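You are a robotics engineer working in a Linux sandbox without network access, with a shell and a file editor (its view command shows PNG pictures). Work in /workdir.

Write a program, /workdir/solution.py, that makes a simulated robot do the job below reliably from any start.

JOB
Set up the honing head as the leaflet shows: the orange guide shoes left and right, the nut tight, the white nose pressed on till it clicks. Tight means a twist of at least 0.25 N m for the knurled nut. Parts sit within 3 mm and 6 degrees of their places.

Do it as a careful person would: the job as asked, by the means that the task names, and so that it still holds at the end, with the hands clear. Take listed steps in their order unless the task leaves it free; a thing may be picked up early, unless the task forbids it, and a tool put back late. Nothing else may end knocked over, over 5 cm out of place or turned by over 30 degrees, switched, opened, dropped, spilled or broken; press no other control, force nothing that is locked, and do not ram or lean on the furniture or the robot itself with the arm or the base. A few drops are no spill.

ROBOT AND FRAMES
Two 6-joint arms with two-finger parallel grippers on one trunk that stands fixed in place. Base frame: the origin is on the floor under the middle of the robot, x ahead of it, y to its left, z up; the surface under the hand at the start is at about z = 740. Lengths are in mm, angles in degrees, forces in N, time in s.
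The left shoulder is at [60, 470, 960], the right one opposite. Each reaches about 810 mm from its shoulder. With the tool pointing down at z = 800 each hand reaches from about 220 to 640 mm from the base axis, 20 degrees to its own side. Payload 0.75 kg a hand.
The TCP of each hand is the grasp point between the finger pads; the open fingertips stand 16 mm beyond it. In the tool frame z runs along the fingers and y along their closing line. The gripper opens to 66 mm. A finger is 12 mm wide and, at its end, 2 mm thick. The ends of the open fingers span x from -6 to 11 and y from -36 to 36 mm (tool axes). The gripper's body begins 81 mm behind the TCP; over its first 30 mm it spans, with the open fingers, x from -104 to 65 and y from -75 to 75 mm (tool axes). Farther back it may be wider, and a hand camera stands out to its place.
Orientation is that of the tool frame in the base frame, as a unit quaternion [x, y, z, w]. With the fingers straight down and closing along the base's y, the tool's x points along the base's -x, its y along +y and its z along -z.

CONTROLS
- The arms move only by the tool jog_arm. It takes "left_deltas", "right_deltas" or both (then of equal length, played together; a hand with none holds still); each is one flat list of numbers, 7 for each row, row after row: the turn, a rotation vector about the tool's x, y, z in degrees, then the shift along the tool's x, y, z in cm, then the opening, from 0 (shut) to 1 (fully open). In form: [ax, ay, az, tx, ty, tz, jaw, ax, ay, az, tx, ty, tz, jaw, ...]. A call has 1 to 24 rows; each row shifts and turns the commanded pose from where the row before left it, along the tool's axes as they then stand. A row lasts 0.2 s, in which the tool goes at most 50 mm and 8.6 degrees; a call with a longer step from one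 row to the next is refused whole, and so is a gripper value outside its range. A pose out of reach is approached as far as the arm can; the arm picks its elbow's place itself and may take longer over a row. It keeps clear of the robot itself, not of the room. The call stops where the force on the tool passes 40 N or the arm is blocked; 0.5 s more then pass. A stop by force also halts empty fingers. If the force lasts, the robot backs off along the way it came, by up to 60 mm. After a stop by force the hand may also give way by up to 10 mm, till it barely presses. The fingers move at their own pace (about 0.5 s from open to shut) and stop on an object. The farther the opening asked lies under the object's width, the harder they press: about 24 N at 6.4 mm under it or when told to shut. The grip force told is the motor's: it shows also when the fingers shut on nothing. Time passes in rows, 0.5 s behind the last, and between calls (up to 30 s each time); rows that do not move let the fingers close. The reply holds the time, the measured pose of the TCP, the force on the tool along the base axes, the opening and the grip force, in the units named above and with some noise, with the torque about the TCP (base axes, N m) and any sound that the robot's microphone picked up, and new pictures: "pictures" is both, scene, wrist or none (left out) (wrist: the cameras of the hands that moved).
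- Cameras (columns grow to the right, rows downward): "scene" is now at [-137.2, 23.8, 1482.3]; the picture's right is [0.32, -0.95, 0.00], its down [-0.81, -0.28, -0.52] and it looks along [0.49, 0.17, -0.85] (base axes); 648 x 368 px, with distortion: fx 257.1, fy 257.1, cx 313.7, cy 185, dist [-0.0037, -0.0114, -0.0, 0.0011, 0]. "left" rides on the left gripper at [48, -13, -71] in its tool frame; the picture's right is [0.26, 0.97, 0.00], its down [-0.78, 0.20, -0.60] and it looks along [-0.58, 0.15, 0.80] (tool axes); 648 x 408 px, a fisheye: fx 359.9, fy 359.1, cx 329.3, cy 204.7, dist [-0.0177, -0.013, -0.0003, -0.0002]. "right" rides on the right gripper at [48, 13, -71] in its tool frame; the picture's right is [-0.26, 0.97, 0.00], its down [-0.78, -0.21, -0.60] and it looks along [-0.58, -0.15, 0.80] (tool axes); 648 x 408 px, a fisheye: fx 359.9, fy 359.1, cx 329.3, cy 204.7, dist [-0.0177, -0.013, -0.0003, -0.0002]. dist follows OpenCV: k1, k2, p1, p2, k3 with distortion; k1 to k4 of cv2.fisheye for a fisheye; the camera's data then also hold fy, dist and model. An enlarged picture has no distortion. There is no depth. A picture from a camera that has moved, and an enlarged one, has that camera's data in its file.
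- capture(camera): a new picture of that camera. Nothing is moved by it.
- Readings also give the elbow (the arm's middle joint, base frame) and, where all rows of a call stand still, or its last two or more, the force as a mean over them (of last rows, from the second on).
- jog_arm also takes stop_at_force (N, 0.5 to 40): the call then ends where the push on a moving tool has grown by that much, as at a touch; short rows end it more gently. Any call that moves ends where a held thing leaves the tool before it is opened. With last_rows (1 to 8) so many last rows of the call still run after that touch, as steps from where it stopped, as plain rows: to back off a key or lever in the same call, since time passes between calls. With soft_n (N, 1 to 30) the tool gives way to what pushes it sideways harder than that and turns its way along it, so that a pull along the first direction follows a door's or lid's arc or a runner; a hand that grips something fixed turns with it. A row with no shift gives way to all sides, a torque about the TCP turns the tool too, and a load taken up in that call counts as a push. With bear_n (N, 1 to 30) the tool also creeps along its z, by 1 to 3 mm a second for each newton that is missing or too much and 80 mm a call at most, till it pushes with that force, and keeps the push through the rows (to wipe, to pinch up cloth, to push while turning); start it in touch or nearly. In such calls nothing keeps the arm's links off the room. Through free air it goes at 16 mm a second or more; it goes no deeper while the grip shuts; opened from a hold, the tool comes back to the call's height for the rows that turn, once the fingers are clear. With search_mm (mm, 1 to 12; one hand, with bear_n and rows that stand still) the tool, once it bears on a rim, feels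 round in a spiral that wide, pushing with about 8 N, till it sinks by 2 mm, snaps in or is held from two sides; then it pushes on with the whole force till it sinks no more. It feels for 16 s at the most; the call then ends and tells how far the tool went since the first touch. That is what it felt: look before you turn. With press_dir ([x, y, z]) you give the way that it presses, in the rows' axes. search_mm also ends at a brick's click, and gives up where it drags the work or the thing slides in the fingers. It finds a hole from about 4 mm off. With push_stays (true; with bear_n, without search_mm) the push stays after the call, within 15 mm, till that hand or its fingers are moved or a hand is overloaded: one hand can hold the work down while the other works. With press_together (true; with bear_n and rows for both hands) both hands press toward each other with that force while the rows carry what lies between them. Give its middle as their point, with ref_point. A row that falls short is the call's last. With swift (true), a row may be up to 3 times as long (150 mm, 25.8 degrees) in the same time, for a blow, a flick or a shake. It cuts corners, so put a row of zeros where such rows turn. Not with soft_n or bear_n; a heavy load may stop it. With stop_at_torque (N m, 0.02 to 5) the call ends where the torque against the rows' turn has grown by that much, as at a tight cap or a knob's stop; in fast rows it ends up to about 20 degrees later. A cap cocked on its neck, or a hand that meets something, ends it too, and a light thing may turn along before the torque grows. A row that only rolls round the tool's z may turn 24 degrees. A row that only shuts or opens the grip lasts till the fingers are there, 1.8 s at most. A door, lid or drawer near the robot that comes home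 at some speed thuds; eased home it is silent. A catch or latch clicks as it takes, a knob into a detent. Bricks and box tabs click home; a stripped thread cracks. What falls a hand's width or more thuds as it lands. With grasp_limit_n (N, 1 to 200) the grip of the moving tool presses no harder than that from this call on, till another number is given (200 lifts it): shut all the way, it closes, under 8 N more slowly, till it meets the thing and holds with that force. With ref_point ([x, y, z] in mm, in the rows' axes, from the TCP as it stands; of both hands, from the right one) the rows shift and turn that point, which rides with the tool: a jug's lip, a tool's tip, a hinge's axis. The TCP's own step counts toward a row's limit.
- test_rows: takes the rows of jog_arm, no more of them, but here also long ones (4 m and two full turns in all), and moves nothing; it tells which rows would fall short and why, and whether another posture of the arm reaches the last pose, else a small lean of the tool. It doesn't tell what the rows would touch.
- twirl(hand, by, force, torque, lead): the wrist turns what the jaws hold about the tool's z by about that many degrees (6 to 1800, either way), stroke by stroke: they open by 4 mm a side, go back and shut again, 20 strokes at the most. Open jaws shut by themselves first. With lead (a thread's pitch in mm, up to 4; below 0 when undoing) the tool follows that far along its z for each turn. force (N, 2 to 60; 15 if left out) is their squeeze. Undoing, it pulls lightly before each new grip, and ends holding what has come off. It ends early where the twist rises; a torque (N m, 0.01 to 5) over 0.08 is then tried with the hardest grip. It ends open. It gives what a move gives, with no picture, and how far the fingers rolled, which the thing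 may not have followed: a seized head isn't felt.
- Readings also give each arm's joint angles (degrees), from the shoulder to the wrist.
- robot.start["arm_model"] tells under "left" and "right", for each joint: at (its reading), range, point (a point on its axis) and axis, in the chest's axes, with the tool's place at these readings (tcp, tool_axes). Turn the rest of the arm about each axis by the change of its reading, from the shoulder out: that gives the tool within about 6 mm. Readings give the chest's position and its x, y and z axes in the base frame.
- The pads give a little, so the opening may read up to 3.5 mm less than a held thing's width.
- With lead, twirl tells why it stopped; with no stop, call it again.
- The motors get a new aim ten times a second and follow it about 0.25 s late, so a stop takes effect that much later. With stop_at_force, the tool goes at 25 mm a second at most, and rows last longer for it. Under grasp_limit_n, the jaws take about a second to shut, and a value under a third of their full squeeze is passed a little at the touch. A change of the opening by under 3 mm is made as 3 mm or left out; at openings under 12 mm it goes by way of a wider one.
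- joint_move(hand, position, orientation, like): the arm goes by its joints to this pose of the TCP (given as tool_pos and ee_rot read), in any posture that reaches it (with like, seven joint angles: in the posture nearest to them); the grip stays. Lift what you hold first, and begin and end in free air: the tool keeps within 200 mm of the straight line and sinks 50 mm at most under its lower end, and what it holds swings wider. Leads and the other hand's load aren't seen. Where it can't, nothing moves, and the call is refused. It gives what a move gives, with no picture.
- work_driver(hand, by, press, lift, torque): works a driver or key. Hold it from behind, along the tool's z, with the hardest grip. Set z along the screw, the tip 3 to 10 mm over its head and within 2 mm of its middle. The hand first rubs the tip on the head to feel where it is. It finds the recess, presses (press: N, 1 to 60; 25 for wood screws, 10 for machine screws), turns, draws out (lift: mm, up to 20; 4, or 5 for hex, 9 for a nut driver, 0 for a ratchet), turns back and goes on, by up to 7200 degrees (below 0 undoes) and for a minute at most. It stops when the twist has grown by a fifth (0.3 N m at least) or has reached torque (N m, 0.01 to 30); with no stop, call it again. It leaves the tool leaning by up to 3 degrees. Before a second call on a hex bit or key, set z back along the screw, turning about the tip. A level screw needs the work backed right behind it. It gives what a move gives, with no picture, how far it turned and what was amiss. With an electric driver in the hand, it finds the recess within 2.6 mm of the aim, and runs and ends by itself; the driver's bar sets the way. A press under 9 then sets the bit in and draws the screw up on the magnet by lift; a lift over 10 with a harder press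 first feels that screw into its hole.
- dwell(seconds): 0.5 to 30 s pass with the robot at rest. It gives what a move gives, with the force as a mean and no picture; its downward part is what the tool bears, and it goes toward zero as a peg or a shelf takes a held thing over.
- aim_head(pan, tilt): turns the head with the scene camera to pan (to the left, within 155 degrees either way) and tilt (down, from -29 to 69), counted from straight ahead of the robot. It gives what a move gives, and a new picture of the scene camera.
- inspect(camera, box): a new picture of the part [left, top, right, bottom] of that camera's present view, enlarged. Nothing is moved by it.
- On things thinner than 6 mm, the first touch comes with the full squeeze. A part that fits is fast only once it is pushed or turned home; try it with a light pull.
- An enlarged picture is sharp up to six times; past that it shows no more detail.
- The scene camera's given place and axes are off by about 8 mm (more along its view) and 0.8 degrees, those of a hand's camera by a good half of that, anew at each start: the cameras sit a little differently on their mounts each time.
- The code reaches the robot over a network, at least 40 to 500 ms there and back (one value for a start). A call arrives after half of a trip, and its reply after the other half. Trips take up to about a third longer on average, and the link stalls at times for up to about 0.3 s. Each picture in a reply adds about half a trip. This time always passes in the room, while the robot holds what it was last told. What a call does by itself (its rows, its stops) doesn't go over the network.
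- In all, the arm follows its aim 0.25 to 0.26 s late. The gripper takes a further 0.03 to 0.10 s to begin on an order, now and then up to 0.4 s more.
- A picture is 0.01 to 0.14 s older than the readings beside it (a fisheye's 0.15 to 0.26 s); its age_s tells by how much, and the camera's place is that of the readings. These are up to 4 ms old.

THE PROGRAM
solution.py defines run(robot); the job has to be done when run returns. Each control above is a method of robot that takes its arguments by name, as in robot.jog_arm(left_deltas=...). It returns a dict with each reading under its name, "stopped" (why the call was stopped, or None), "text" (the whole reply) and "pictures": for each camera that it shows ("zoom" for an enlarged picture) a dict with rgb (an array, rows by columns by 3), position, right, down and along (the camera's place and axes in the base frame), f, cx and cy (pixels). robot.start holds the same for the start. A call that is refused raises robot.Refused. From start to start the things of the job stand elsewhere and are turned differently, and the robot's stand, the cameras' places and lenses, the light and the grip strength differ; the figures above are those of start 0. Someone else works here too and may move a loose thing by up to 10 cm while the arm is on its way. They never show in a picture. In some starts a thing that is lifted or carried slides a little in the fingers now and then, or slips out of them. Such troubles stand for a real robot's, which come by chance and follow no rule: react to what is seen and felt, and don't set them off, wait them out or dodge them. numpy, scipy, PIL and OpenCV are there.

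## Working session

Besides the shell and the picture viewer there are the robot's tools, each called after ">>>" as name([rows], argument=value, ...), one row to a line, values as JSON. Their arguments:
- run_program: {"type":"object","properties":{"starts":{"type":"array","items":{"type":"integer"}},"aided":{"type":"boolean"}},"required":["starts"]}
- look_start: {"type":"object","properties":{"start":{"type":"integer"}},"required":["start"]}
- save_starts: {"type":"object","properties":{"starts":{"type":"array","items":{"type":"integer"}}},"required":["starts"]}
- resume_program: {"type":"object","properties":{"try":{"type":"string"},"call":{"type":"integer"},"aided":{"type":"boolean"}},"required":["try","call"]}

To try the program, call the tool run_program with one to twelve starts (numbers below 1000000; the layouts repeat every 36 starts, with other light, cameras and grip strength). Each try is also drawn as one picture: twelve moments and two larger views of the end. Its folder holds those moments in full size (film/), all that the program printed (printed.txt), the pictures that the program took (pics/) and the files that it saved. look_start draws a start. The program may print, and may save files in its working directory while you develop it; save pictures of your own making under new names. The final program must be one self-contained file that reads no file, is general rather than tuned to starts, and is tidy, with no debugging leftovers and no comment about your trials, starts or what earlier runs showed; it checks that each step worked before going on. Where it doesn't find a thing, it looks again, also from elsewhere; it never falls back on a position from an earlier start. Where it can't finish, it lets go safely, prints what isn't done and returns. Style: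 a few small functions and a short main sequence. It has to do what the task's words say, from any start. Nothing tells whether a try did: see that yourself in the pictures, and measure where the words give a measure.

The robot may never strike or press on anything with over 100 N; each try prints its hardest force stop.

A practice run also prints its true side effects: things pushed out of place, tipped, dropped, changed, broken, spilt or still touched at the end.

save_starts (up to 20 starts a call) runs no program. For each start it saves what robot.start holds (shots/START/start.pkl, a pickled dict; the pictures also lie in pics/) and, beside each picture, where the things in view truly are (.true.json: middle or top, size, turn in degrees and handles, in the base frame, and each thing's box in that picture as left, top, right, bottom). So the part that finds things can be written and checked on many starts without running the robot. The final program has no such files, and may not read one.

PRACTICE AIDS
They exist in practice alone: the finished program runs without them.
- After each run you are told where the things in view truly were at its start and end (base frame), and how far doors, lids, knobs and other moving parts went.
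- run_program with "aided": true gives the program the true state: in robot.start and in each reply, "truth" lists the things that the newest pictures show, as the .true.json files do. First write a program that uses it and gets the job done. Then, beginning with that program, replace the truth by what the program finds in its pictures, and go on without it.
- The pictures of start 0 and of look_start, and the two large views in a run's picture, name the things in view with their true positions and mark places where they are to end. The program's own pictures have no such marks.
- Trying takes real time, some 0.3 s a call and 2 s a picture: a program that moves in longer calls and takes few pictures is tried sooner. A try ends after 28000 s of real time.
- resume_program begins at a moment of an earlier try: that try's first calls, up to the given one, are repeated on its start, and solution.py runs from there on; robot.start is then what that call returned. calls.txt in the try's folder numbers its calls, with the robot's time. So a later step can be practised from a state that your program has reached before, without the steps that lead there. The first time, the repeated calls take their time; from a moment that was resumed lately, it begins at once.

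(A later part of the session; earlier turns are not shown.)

```bash
cd /workdir && ls && cat mk.sh && wc -l solution.py && md5sum solution.py old/r34/solution.py && diff old/r34/solution.py solution.py
```

```text
arm.py
bodyfit.pkl
cam.py
cell.py
ck.py
dbg.py
dev.py
e17.py
e18.py
e28.py
e29.py
e30.py
e31.py
e32.py
kin.py
lay.py
m22.py
mk.sh
mont.py
off.py
old
part.py
pics
plot.py
runs
shapes.py
shots
solution.py
start0
state.py
v
vis.py
work.py
#!/bin/bash
# ./mk.sh            -> final build;  ./mk.sh dbg.py [eN.py] -> dev build
cd /workdir; cat kin.py vis.py shapes.py arm.py part.py cell.py work.py "$@" > solution.py; cd v; python3 -c "import runpy;runpy.run_path(\"../solution.py\")"
1669 solution.py
8dac8768a9ea0b3d09bf4ef482fffe49  solution.py
a9c65a6f6168f6781040fd9a044a57f0  old/r34/solution.py
879a880
>         self.phases = range(0, 360, 45) if shape is SPRING else (0,)  # turns at which a coil may be found
1212,1213c1213,1214
<     def look(self, arm, part, radius):
<         """See where a part that isn't in the hand lies."""
---
>     def look(self, arm, part, grip, radius):
>         """See where a part that isn't in the hand lies; gives the grip, which doesn't turn with a round part."""
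1217c1218
<                         for turn in (range(0, 360, 45) if part.shape is SPRING else [0]))
---
>                         for turn in part.phases)
1225c1226,1227
<         part.pose = T
---
>         turned, part.pose = heading((inv(part.pose) @ T)[:, 0]), T
>         return spin(-turned) @ grip if part.round else grip
1227c1229
<     def fit_held(self, picture, arm, part):
---
>     def fit_held(self, picture, arm, part, turns=(0,)):
1232c1234
<                      for T in (hand @ pitch(swing) @ arm.held for swing in swings)]
---
>                      for T in (hand @ pitch(swing) @ arm.held @ spin(turn) for swing in swings for turn in turns)]
1238c1240
<     def look_held(self, arm, part):
---
>     def look_held(self, arm, part, turns=(0,)):
1240c1242
<         T = self.fit_held(arm.picture(part.ends(arm.hand @ arm.held), part.width / 2 + 15), arm, part)
---
>         T = self.fit_held(arm.picture(part.ends(arm.hand @ arm.held), part.width / 2 + 15), arm, part, turns)
1287,1288c1289,1291
<             cocked = [seat @ shift(z=rim + z) @ spin(turn) @ pitch(tilt)
<                       for z, turn, tilt in product((-6, 0), range(0, 360, 45), (10, 22))]
---
>             on_rim = product((rim - 6, rim), range(0, 360, 45), (10, 22))
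>             wedged = product(np.arange(4, rim, 8), range(0, 360, 90), (7,))
>             cocked = [seat @ shift(z=z) @ spin(turn) @ pitch(tilt) for z, turn, tilt in (*on_rim, *wedged)]
1344c1347
<     cell.look(arm, part, 8 if slotted and sighted else 25)
---
>     grip = cell.look(arm, part, grip, 8 if slotted and sighted else 25)
1346c1349
<     cell.look(arm, part, 6)
---
>     grip = cell.look(arm, part, grip, 6)
1350c1353
<     cell.look(arm, part, 4)
---
>     grip = cell.look(arm, part, grip, 4)
1360c1363
<     if not cell.look_held(arm, part):
---
>     if not cell.look_held(arm, part, part.phases):
1580c1583,1586
<     """Press a threaded part down if it stands too high; True once it is seen home. The nut is home on its thread."""
---
>     """Press a threaded part down if it stands too high; True once it is seen home.
> 
>     The nut is home on top of its thread. The black ring lies too close by the body to be pressed.
>     """
1582c1588
<     for force in (20, 25, 30, None) if part.shape is NOSE else (5, 10, 15, None):
---
>     for force in *{NOSE: (20, 25, 30), BLACK: ()}.get(part.shape, (5, 10, 15)), None:
```

```bash
cd /workdir && sed -n 860,1320p solution.py
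```

```text
        gain = doubt @ H.T @ np.linalg.inv(spread)
        self.bias = self.bias + gain @ gap(hand, place @ inv(seen) @ hand)
        self.doubt = doubt - gain @ (spread - np.linalg.inv(belief(0.3, 0.2))) @ gain.T
        self.last_sight = self.read
        change = place @ inv(seen)
        picture.T = change @ picture.T
        picture.cover[0] = (picture.cover[0][0], change @ hand)
        return True


# The loose parts, and finding them

class Part:
    """A loose part. It is held at the height hold, enters at the height entry, and belongs at seat on the stand."""

    def __init__(self, name, shape, seat, entry, hold, width, skin=None, colour=None, hue=None):
        self.name, self.shape, self.seat, self.entry = name, shape, seat, entry
        self.hold, self.width, self.skin, self.colour, self.hue = hold, width, skin, colour, hue
        self.round, self.ring = shape is not STONE, shape in (BLACK, RED, NUT)
        self.tip = [0, 0, 0] if self.round else [4.5, 0, 0]
        self.phases = range(0, 360, 45) if shape is SPRING else (0,)  # turns at which a coil may be found
        self.pose = self.home = None
        self.seated = False

    @property
    def middle(self):
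        return apply(self.pose, self.shape.middle)

    def ends(self, T):
        return apply(T, [[0, 0, 0], [0, 0, self.shape.height]])

    def twins(self, T):
        """The poses that look the same as T, the more upright first."""
        flipped = T @ shift(z=self.shape.height) @ np.diag([1, -1, -1, 1])
        return [T] if self.shape in (CONE, NOSE) else sorted([T, flipped], key=lean)

    def grip(self, turn, tilt, hold=None):
        """The hand's pose in the part's frame."""
        hold = self.hold if hold is None else hold
        place = [0, 0, hold] if self.round or turn % 180 else [-5.5, 0, hold - 1]
        return aim(turn, tilt, place) @ shift(z=np.interp(abs(tilt), [40, 60], [0, 3.5]))

    def grips(self, T, tilts):
        """The grips that come from above and keep off the table when the part lies at T."""
        turns = heading(T[2]) + np.arange(0, 360, 15) if self.round else range(0, 360, 90)
        middle = self.shape.middle[2]
        grips = [self.grip(turn, tilt) for turn in turns for tilt in tilts if abs(tilt) <= 55 or not self.round]
        grips += [self.grip(turn, tilt, middle) for turn in turns for tilt in tilts if abs(tilt) >= 45]
        if 90 in tilts and not self.round:
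            grips += [shift(z=middle) @ spin(turn) @ pitch(90) @ spin(roll) @ shift(z=3)
                      for turn in range(0, 360, 15) for roll in (90, -90)]
        for grip in grips:
            hand = T @ grip
            sunk = self.shape.lowest(T) + 1 - fingers_shape(self.opening(grip)).lowest(hand)
            if lean(hand) > 127 and abs(hand[2, 1]) < 0.5 and sunk < 3.5:
                yield inv(T) @ shift(z=max(sunk, 0)) @ hand

    def across(self, grip):
        """The part's width between the fingers."""
        if self.round:
            return 15.9 if self.shape is CONE and grip[2, 3] < 42 else self.width
        return (18.8, self.width, 59.4)[np.argmax(np.abs(grip[:3, 1]))]

    def opening(self, grip, gap=8):
        return min(66, self.across(grip) + 2 * gap)

    def belief(self, T, millimetres, tilt, yaw):
        return belief(millimetres, [tilt, tilt, yaw if self.shape in (STONE, SPRING) else 0.3], T[:3, :3])

    def has_colour(self, picture, T):
        change = np.log(picture.colour(apply(T, self.skin)) / self.colour)
        return np.ptp(change) < 0.35 and abs(change.mean()) < 0.45

    def attitudes(self):
        """All the ways that the part may lie, about its middle."""
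        step = 480 / self.shape.span
        rolls = range(0, 360, {STONE: 45, SPRING: 120}.get(self.shape, 360))
        for slope in np.linspace(0, 180, 2 * int(60 / step) + 3):
            if slope < 91 or self.shape in (CONE, NOSE):
                for yaw in np.linspace(0, 360, int(360 * np.sin(np.radians(slope)) / step) + 1, endpoint=False):
                    yield from (spin(yaw) @ pitch(slope) @ spin(roll) @ shift(*-self.shape.middle) for roll in rolls)

    def lies(self, T):
        return self.shape is STONE and abs(lean(T) - 90) < 25

    def flat(self, T):
        """A stone that lies at about T, turned so that it rests flat on one of its long sides."""
        side = max((0, 85, 180, -85), key=lambda angle: -polar(1, angle)[0] @ T[2, :2])
        attitude = spin(heading(T[:, 2])) @ pitch(90) @ spin(-side)
        return shift(*apply(T, self.shape.middle) - apply(attitude, self.shape.middle)) @ attitude

    def resting(self, attitude, place):
        """The pose in this attitude with the middle over a place and the lowest point on it."""
        T = shift(*place - apply(attitude, self.shape.middle)) @ attitude
        return shift(z=place[2] - self.shape.lowest(T)) @ T


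def make_parts():
    """The parts, in the order of the leaflet."""
    kinds = (("guide shoe", (0.58, 0.8), (90, -90)), ("stone", (-0.26, 0.23), (30, -30, 150, -150)))
    stones = [Part(name, STONE, spin(angle + 180) @ shift(-STONE_RADIUS, 0, SLOT_FOOT), BODY_TOP, 49, 11.6, hue=hue)
              for name, hue, angles in kinds for angle in angles]
    return [Part("black ring", BLACK, shift(z=FLANGE_TOP), BODY_TOP, 4.5, 59.5, circle(27.5, 10), (0.45, 0.45, 0.46)),
            *stones,
            Part("spring", SPRING, shift(z=SLOT_FOOT), NECK_TOP, 38, 15),
            Part("feed cone", CONE, shift(z=SPRING_TOP), NECK_TOP, 52, 10),
            Part("red ring", RED, shift(z=BODY_TOP), NECK_TOP, 4.5, 58, circle(21, 10), (1.15, 0.35, 0.28),
                 (1.14, 0.24)),
            Part("nut", NUT, shift(z=RING_TOP), NECK_TOP, 5, 39.5, circle(16, 13), (1.26, 1.02, 0.43), (0.23, 0.9)),
            Part("nose", NOSE, shift(z=NOSE_FOOT), STEM_TOP, 8, 26, circle(5, 25), (1.6, 1.55, 1.48))]


def apart(a, A, b, B):
    """About how far two shapes at their poses are from each other."""
    rough = size(apply(A, a.middle) - apply(B, b.middle)) - 0.8 * (a.span + b.span)
    if rough > 30:
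        return rough
    return min(a.distance(apply(inv(A) @ B, b.cloud)), b.distance(apply(inv(B) @ A, a.cloud)))


def on_leaflet(place):
    """Whether a place lies behind the rack, where the leaflet stands with its drawings of the parts."""
    return place[0] > 655 and place[1] < 0


def search(picture, shape, yaws=(0,), accept=lambda T: True):
    """Where a shape stands on the table in front of the robot, or None."""
    found, information = [], belief([10, 10, 3], [0.3, 0.3, 6])
    for yaw in yaws:
        guess = shift(460, 0, TABLE) @ spin(yaw)
        for T, _ in candidates(picture, shape, guess, np.eye(3, 2) * [0.55, 1], 440, count=20 // len(yaws)):
            if accept(T):
                found.append(refine([picture], shape, T, T, T[:3, 3], information, (), (2, 1, 1)))
    T, score = best(found)
    return shift(*T[:2, 3], TABLE) @ spin(heading(T[:, 0])) if score > 0.7 else None


def changes(before, after):
    """The places on the table where two pictures from the head differ."""
    a, b = (cv2.GaussianBlur(picture.tone, (0, 0), 1.0) for picture in (before, after))
    change = np.abs(b - a * np.median(b / a, axis=(0, 1))).max(2)
    mask = cv2.morphologyEx((change > 10).astype(np.uint8), cv2.MORPH_CLOSE, np.ones((7, 7)))
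    _, _, stats, pixels = cv2.connectedComponentsWithStats(mask)
    eye, rays = after.T[:3, 3], [after.ray(pixel) for pixel in pixels[(stats[:, 4] > 40) & (stats[:, 4] < 6000)]]
    places = [np.r_[(eye + ray * (TABLE + 10 - eye[2]) / ray[2])[:2], TABLE] for ray in rays]
    return [place for place in places if 200 < place[0] < 780 and abs(place[1]) < 420 and not on_leaflet(place)]


def paint(picture, part, T, others=()):
    """From -1 to 1: how well the picture shows a coloured part's hue where it belongs, and only there."""
    def hits(points, cover):
        points = np.array(list(points))
        behind = cover.hides(apply(inv(T), picture.T[:3, 3]), points, 1.2)
        points = points[picture.shows(Shape(), T, points, others) & ~behind]
        u, v = picture.project(apply(T, points))[0].round().astype(int).T
        return np.linalg.norm(picture.hue[v, u] - part.hue, axis=1) < 0.55 * size(part.hue)
    if part.hue is None:
        return 0
    if part.round:
        coloured, plain = hits(part.skin * [1, 1, 0.5], Shape()), []
    else:
        heights = np.linspace(2, 57, 7)
        coloured = hits(product((-7.5, -3.3), (-4.3, 4.3), heights), CARRIER)
        plain = hits(product((1, 7.5), (0,), heights), BLOCK)
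    return (2 * sum(coloured) - len(coloured) - sum(plain)) / (len(coloured) + 4)


def likeness(picture, part, T, score, others):
    """How sure it is that the part lies at T, given the score of its edges; zero where it can't lie so."""
    floor, middle = part.shape.lowest(T) - TABLE, apply(T, part.shape.middle)
    gaps = [(apart(part.shape, T, shape, at), shape, at) for shape, at in others]
    alone = min(near for near, _, _ in gaps) > 6
    if floor < -10 or floor > 10 and alone or on_leaflet(middle):
        return 0
    for near, shape, at in gaps:
        slotted = shape is (HOLDER if part.round else RACK) and lean(part.twins(T)[0]) < 35
        if near < -6 and not slotted or size(apply(at, shape.middle) - middle) < 13 and not part.ring:
            return 0
    shown = min(1, 1.6 * len(picture.visible(part.shape, T, others)[0]) / part.shape.usual)
    askew = alone and (14 < lean(T) % 90 < 76 or part.lies(T) and size(gap(T, part.flat(T))[3:]) > 0.1)
    along = abs(unit(middle - picture.T[:3, 3]) @ T[:3, 2])
    endwise = part.shape.height > 40 and np.interp(along, [0.954, 0.993], [0, 1])
    edgewise = part.ring and np.interp(along, [0.1, 0.25], [1, 0])
    return score * shown + 0.3 * (paint(picture, part, T, others) - endwise - edgewise) - 0.12 * askew


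def spot(picture, part, place, others):
    """The part's pose, however it lies, near a place; and how sure that is."""
    shape, dice = part.shape, np.random.default_rng(0)

    def fit(poses, widths):
        fits = [refine([picture], shape, T, T, apply(T, shape.middle), part.belief(T, 6, 10, 20), others, widths)
                for T in poses]
        return sorted(((T, likeness(picture, part, T, score, others)) for T, score in fits), key=lambda f: -f[1])

    def shaken(T):
        middle = apply(T, shape.middle)
        shake = np.r_[dice.normal(0, 6) * unit(middle - picture.T[:3, 3]), dice.normal(0, 0.12, 3)]
        T = twist(shake, middle) @ T @ spin(dice.choice([0, 0, 0, 30, -30, 180]))
        return part.flat(T) @ shift(z=dice.normal(0, 4)) if part.lies(T) and dice.random() < 0.6 else T
    starts = [start for attitude in part.attitudes()
              for start in candidates(picture, shape, part.resting(attitude, place + [0, 0, 4]), np.eye(3, 2), 56)]
    starts = sorted(starts, key=lambda start: -start[1] - 0.15 * paint(picture, part, start[0]))[:120]
    for turn, tilt in [(0, 0), *product(range(0, 360, 90), (8, 16, 28))] if part.home is not None else ():
        T = part.home @ spin(turn) @ pitch(tilt) @ spin(-turn)
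        starts += candidates(picture, shape, T, np.eye(3, 2), 12, others, 1)
    fits = fit([T for T, _ in fit([T for T, _ in starts], (8, 4, 2))[:20]], (3, 2, 1.5, 1))[:3]
    for _ in range(3):
        fits += fit([shaken(T) for T, _ in fits for _ in range(12)], (6, 3, 2, 1.5, 1))
        fits = sorted(fits, key=lambda f: -f[1])[:3]
    return best(fits)


# Both arms and their surroundings

HEAD_VIEWS = ((0, 50), (0, 57), (14, 53), (-14, 53), (0, 44))


class Cell:
    """The robot, and what it knows about the things in front of it."""

    def __init__(self, robot):
        self.robot = robot
        self.left, self.right = self.arms = Arm(robot, "left"), Arm(robot, "right")
        self.stand = self.rack = self.holder = self.before = None
        self.parts, self.dice = make_parts(), np.random.default_rng(0)

    def things(self, *but):
        fixed = [(STAND, self.stand), (RACK, self.rack), (HOLDER, self.holder)]
        loose = [(part.shape, part.pose) for part in self.parts if part not in but]
        return [(shape, T) for shape, T in fixed + loose if T is not None and shape not in but]

    def clearance(self, hand, opening, part):
        """How near the open gripper comes to anything but the part."""
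        near = [apart(a, hand, b, T) for a in (fingers_shape(round(opening)), PALM) for b, T in self.things(part)]
        x, _, z = apply(hand, PALM.cloud).T
        return min(*near, z.min() - TABLE - 6, np.maximum(x - PLATFORM_FRONT, z - PLATFORM_TOP).min() - 10)

    def ease(self, arm, part, T, grip):
        """How easily a hand gets at a part that lies at T; below zero it comes too near something."""
        hand = T @ grip
        way = [hand, hand @ shift(z=-90), shift(z=45) @ hand]
        room = arm.room(*way)
        if room < 0:
            return room - 100
        return min(room, *[1.5 * self.clearance(at, part.opening(grip), part) - 3 for at in way], 20)

    def travel(self, arm, goal, load=None):
        """Go up, across and down. A load is carried no higher than it needs to be."""
        def clear(hand):
            near = [apart(load.shape, hand @ arm.held, *thing) for thing in self.things(load)]
            return min(*near, self.clearance(hand, arm.width, load), load.shape.lowest(hand @ arm.held) - TABLE) > 10
        start, stride = arm.hand, 20 if load else 35
        for height in range(40, 251, 15) if load else [210]:
            A, B = (arm.within_reach(shift(z=max(lift, TABLE + height - T[2, 3])) @ T)
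                    for T, lift in ((start, 0), (goal, 15 if load else 0)))
            via = [A, *arm.detour(A, B), B]
            if load and all(clear(shift(z=-12) @ T) for leg in zip(via, via[1:]) for T in rows_between(*leg, 15)):
                break
        for T in via:
            if all(size(gap(T, end)[:3]) > 6 or size(gap(T, end)[3:]) > 0.1 for end in (start, goal)):
                arm.move(T, stride, hold=0)
        arm.move(goal, stride)

    def park(self, arm):
        side = np.sign(arm.shoulder[1])
        goal = aim(-10 * side, 0, [280, 440 * side, TABLE + 210])
        if size(arm.hand[:3, 3] - goal[:3, 3]) > 40:
            self.travel(arm, goal)

    def overview(self, pan, tilt):
        """The table as the head sees it, with the arms out of the way."""
        for arm in self.arms:
            self.park(arm)
        view = self.robot.aim_head(pan=pan, tilt=tilt)["pictures"]["scene"]
        half = view["f"] * np.array([0.46, 0.28])
        centre = np.array([view["cx"], view["cy"]])
        box = [int(x) for x in np.r_[centre - half, centre + half]]
        return Picture(self.robot.inspect(camera="scene", box=box)["pictures"]["zoom"])

    def scan(self, view=HEAD_VIEWS[0]):
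        """See where the rings, the nut and the nose stand on the table now; gives the picture."""
        picture = self.overview(*view)
        for part in self.parts:
            def accept(T):
                free = all(apart(part.shape, shift(z=3) @ T, *thing) > -3 for thing in self.things(part))
                return part.has_colour(picture, T) and free and not on_leaflet(T[:3, 3])
            T = search(picture, part.shape, accept=accept) if part.colour and not part.seated else None
            if T is not None:
                part.pose = T
        return picture

    def viewpoints(self, place, part):
        """Two poses of a hand, far apart, from which its camera sees most of a place."""
        points, views = place + np.r_[circle(8, 6), circle(24, 6)], []
        for arm, azimuth, tilt in product(self.arms, range(-135, 136, 15), (0, 12, 24, 36)):
            T = aim(azimuth, tilt, place) @ shift(x=32, z=-125)
            if arm.room(T) > 5 and self.clearance(T, 66, part) > 20:
                eye = (T @ arm.eye)[:3, 3]
                hidden = Assembly(self.things(part)).hides(eye, points, 0).mean()
                views.append((hidden + 0.003 * tilt + 0.06 * self.dice.random(), azimuth, arm, T))
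        views.sort(key=lambda view: view[0])
        return [view[2:] for view in views[:1] + [view for view in views if abs(view[1] - views[0][1]) >= 60][:1]]

    def find(self, part):
        """Look for a part that has slipped or been moved, wherever the table has changed; False if it isn't found."""
        last = part.middle
        places = sorted(changes(self.before, self.scan()), key=lambda place: size(place - last))[:4]
        for place in (part.middle, last):
            if all(size((place - other)[:2]) > 25 for other in places):
                places.append(np.r_[place[:2], TABLE])
        if size((last - self.stand[:3, 3])[:2]) < 100:
            places.insert(0, apply(self.stand, [0, 0, part.entry if part.shape is not NOSE else NECK_TOP]))
        finds = []
        views = [(k, place, *view) for place in places for k, view in enumerate(self.viewpoints(place, part))]
        for _, place, arm, goal in sorted(views, key=lambda view: view[0]):
            self.park(self.other(arm))
            arm.jaw = 66
            self.travel(arm, goal)
            self.orient(arm, place)
            finds.append(spot(arm.picture([place], 80), part, place, self.things(part)))
            if finds[-1][1] > (0.88 if part.hue else 0.68):
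                break
        T, sureness = best(finds)
        if sureness > 0.5:
            part.pose = part.twins(T)[0]
        return sureness > 0.5

    def other(self, arm):
        return self.right if arm is self.left else self.left

    def orient(self, arm, place):
        """Learn where the hand truly is from the rack or the holder, if one is by the place that it looks at."""
        for shape, T in ((RACK, self.rack), (HOLDER, self.holder)):
            if shape.distance(apply(inv(T), [np.r_[place[:2], TABLE]])) < 25:
                return arm.sight(arm.picture([np.r_[place[:2], TABLE + 24]], 85), shape, T, self.things(shape))
        return False

    def view(self, arm, points):
        """A picture of the stand and of some points by it, which also tells where the hand truly is; or None."""
        picture, other = arm.picture([*points, apply(self.stand, [0, 0, 60])], 42), self.other(arm)
        picture.cover += [(fingers_shape(other.width), other.hand), (PALM, other.hand)]
        firm = [part for part in self.parts if part.seated and part.round and part.shape is not SPRING]
        head = Assembly([(STAND, np.eye(4))] + [(part.shape, part.seat) for part in firm])
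        return picture if arm.sight(picture, head, self.stand, self.things(STAND, *firm)) else None

    def match(self, picture, part, guess, about, information, radius):
        """The part's pose within radius of a guess, and its score; its colour has to show."""
        others = self.things(part)
        T, score = locate([picture], part.shape, guess, about, information, radius, others,
                          depths=(-radius / 2, 0, radius / 2))
        return T, score + 0.4 * min(0, paint(picture, part, T, others))

    def look(self, arm, part, grip, radius):
        """See where a part that isn't in the hand lies; gives the grip, which doesn't turn with a round part."""
        picture = arm.picture(part.ends(part.pose), part.width / 2 + radius + 10)
        information = part.belief(part.pose, radius / 2, *((1, 5) if lean(part.pose) < 4 else (5, 8)))
        T, score = best(self.match(picture, part, part.pose @ spin(turn), part.middle, information, radius)
                        for turn in part.phases)
        if part.lies(T):
            guesses = [part.flat(T) @ shift(z=z) for z in range(-15, 16, 5)]
            T, score = best([(T, score - 0.05)] + [
                self.match(picture, part, guess, part.middle, belief(radius / 2, [1, 1, 8]), min(radius, 14))
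                for guess in guesses])
        if score < (0.42 if part.shape is SPRING else 0.48):
            raise Trouble(f"the {part.name} isn't where it was")
        turned, part.pose = heading((inv(part.pose) @ T)[:, 0]), T
        return spin(-turned) @ grip if part.round else grip

    def fit_held(self, picture, arm, part, turns=(0,)):
        """The pose of the part in an arm's fingers, where it may have slid or swung; None if it doesn't show."""
        hand, fits = arm.hand, []
        for swings, radius in (((0,), 5), ((-24, -12, 0, 12, 24), 14), ((-60, -48, -36, 36, 48, 60), 14)):
            fits += [self.match(picture, part, T, hand[:3, 3], part.belief(T, radius / 2, 3, 3), radius)
                     for T in (hand @ pitch(swing) @ arm.held @ spin(turn) for swing in swings for turn in turns)]
            T, score = best(fits)
            if score > (0.6 if part.round else 0.7):
                break
        return T if score > 0.5 else None

    def look_held(self, arm, part, turns=(0,)):
        """See how the part sits in the fingers; False if it doesn't show there."""
        T = self.fit_held(arm.picture(part.ends(arm.hand @ arm.held), part.width / 2 + 15), arm, part, turns)
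        if T is not None:
            arm.held, part.pose = inv(arm.hand) @ T, T
        return T is not None

    def watch(self, part):
        """Measure the part in the left hand against the stand, with both hands' cameras."""
        left, fits = self.left, []
        for arm in self.arms:
            part.pose = left.hand @ left.held
            picture = self.view(arm, part.ends(part.pose))
            T = self.fit_held(picture, left, part) if picture else None
            if T is not None:
                fits.append((picture, T))
                left.held = inv(left.hand) @ fuse(fits, part.tip)
        if not fits:
            raise Trouble(f"the {part.name} isn't seen over the stand")
        part.pose = left.hand @ left.held

    def beside(self, azimuth, distance, tilt, height):
        """A pose of a hand that faces the stand from some distance."""
        return shift(*self.stand[:3, 3]) @ spin(azimuth) @ aim(0, tilt, [-distance, 0, height])

    def vantage(self, lefts):
        """Bring the right hand's camera to where it sees the stand and is clear of these poses of the left hand."""
        def merit(view):
            azimuth, distance = view
            T = self.beside(azimuth, distance, 25, 200)
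            near = min(apart(a, T, b, hand) for a in (PALM, fingers_shape(66))
                       for b in (PALM, fingers_shape(40)) for hand in lefts)
            return min(near - 25, 2 * self.right.room(T) - 10, 0) - 0.05 * distance - 0.05 * abs(azimuth - 60), T
        self.right.jaw = 66
        goal, _ = best(merit(view)[::-1] for view in product((45, 60, 75, 90, 105), (125, 150, 175, 200)))
        self.travel(self.right, goal @ shift(z=-30))
        self.right.move(goal)

    def height_over_seat(self, part, arms):
        """How far over its seat the part is seen to stand on the stand; None if it isn't seen there."""
        seat = part.pose = self.stand @ part.seat
        pictures = [picture for picture in (self.view(arm, part.ends(seat)) for arm in arms) if picture]
        others, rim = self.things(part), part.entry - part.seat[2, 3]

        def fit(guesses, slack, widths):
            priors = [(T, part.belief(T, slack, 2 * slack, 2)) for T in guesses]
            return best(refine(pictures, part.shape, T, T, T[:3, 3], prior, others, widths) for T, prior in priors)
        T, score = fit([seat @ shift(z=z) for z in np.arange(0, rim + 2, 2)], 1, (3, 2, 1))
        if part.ring and score < 0.6:
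            on_rim = product((rim - 6, rim), range(0, 360, 45), (10, 22))
            wedged = product(np.arange(4, rim, 8), range(0, 360, 90), (7,))
            cocked = [seat @ shift(z=z) @ spin(turn) @ pitch(tilt) for z, turn, tilt in (*on_rim, *wedged)]
            T, score = best([(T, score), fit(cocked, 4, (12, 8, 4, 2, 1))])
        if score < (0.45 if part.round else 0.58) or sum(paint(p, part, T, others) for p in pictures) < -0.2:
            return None
        part.pose = T
        return T[2, 3] - seat[2, 3]


# The job

UPRIGHT_TILTS = (25, 30, 35), (0, 10, 18, 40, 45, 50, 55, -10, -20, -30, -40, -45)
FLAT_TILTS = (65, 75, 90, 105, 120, 130, -55, -65, -75, -90, -105, -120, -130)
COCKED = 7  # a part that leans by more has caught on a rim
TIGHT, FIRM = 0.35, 0.55  # N m as read, of which about 0.1 is the joints' friction


def survey(cell):
    """Find the fixtures and the parts, and where the hands' cameras truly are."""
    for arm in cell.arms:
        cell.park(arm)
        arm.calibrate()
    for view in HEAD_VIEWS:
        picture = cell.overview(*view)
        fixtures = [search(picture, shape, range(-2 * step, 3 * step, step))
                    for shape, step in ((STAND, 10), (RACK, 5), (HOLDER, 10))]
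        if all(T is not None for T in fixtures):
            break
    else:
        raise Trouble("the stand, the rack and the holder aren't all found")
    cell.stand, cell.rack, cell.holder = fixtures
```

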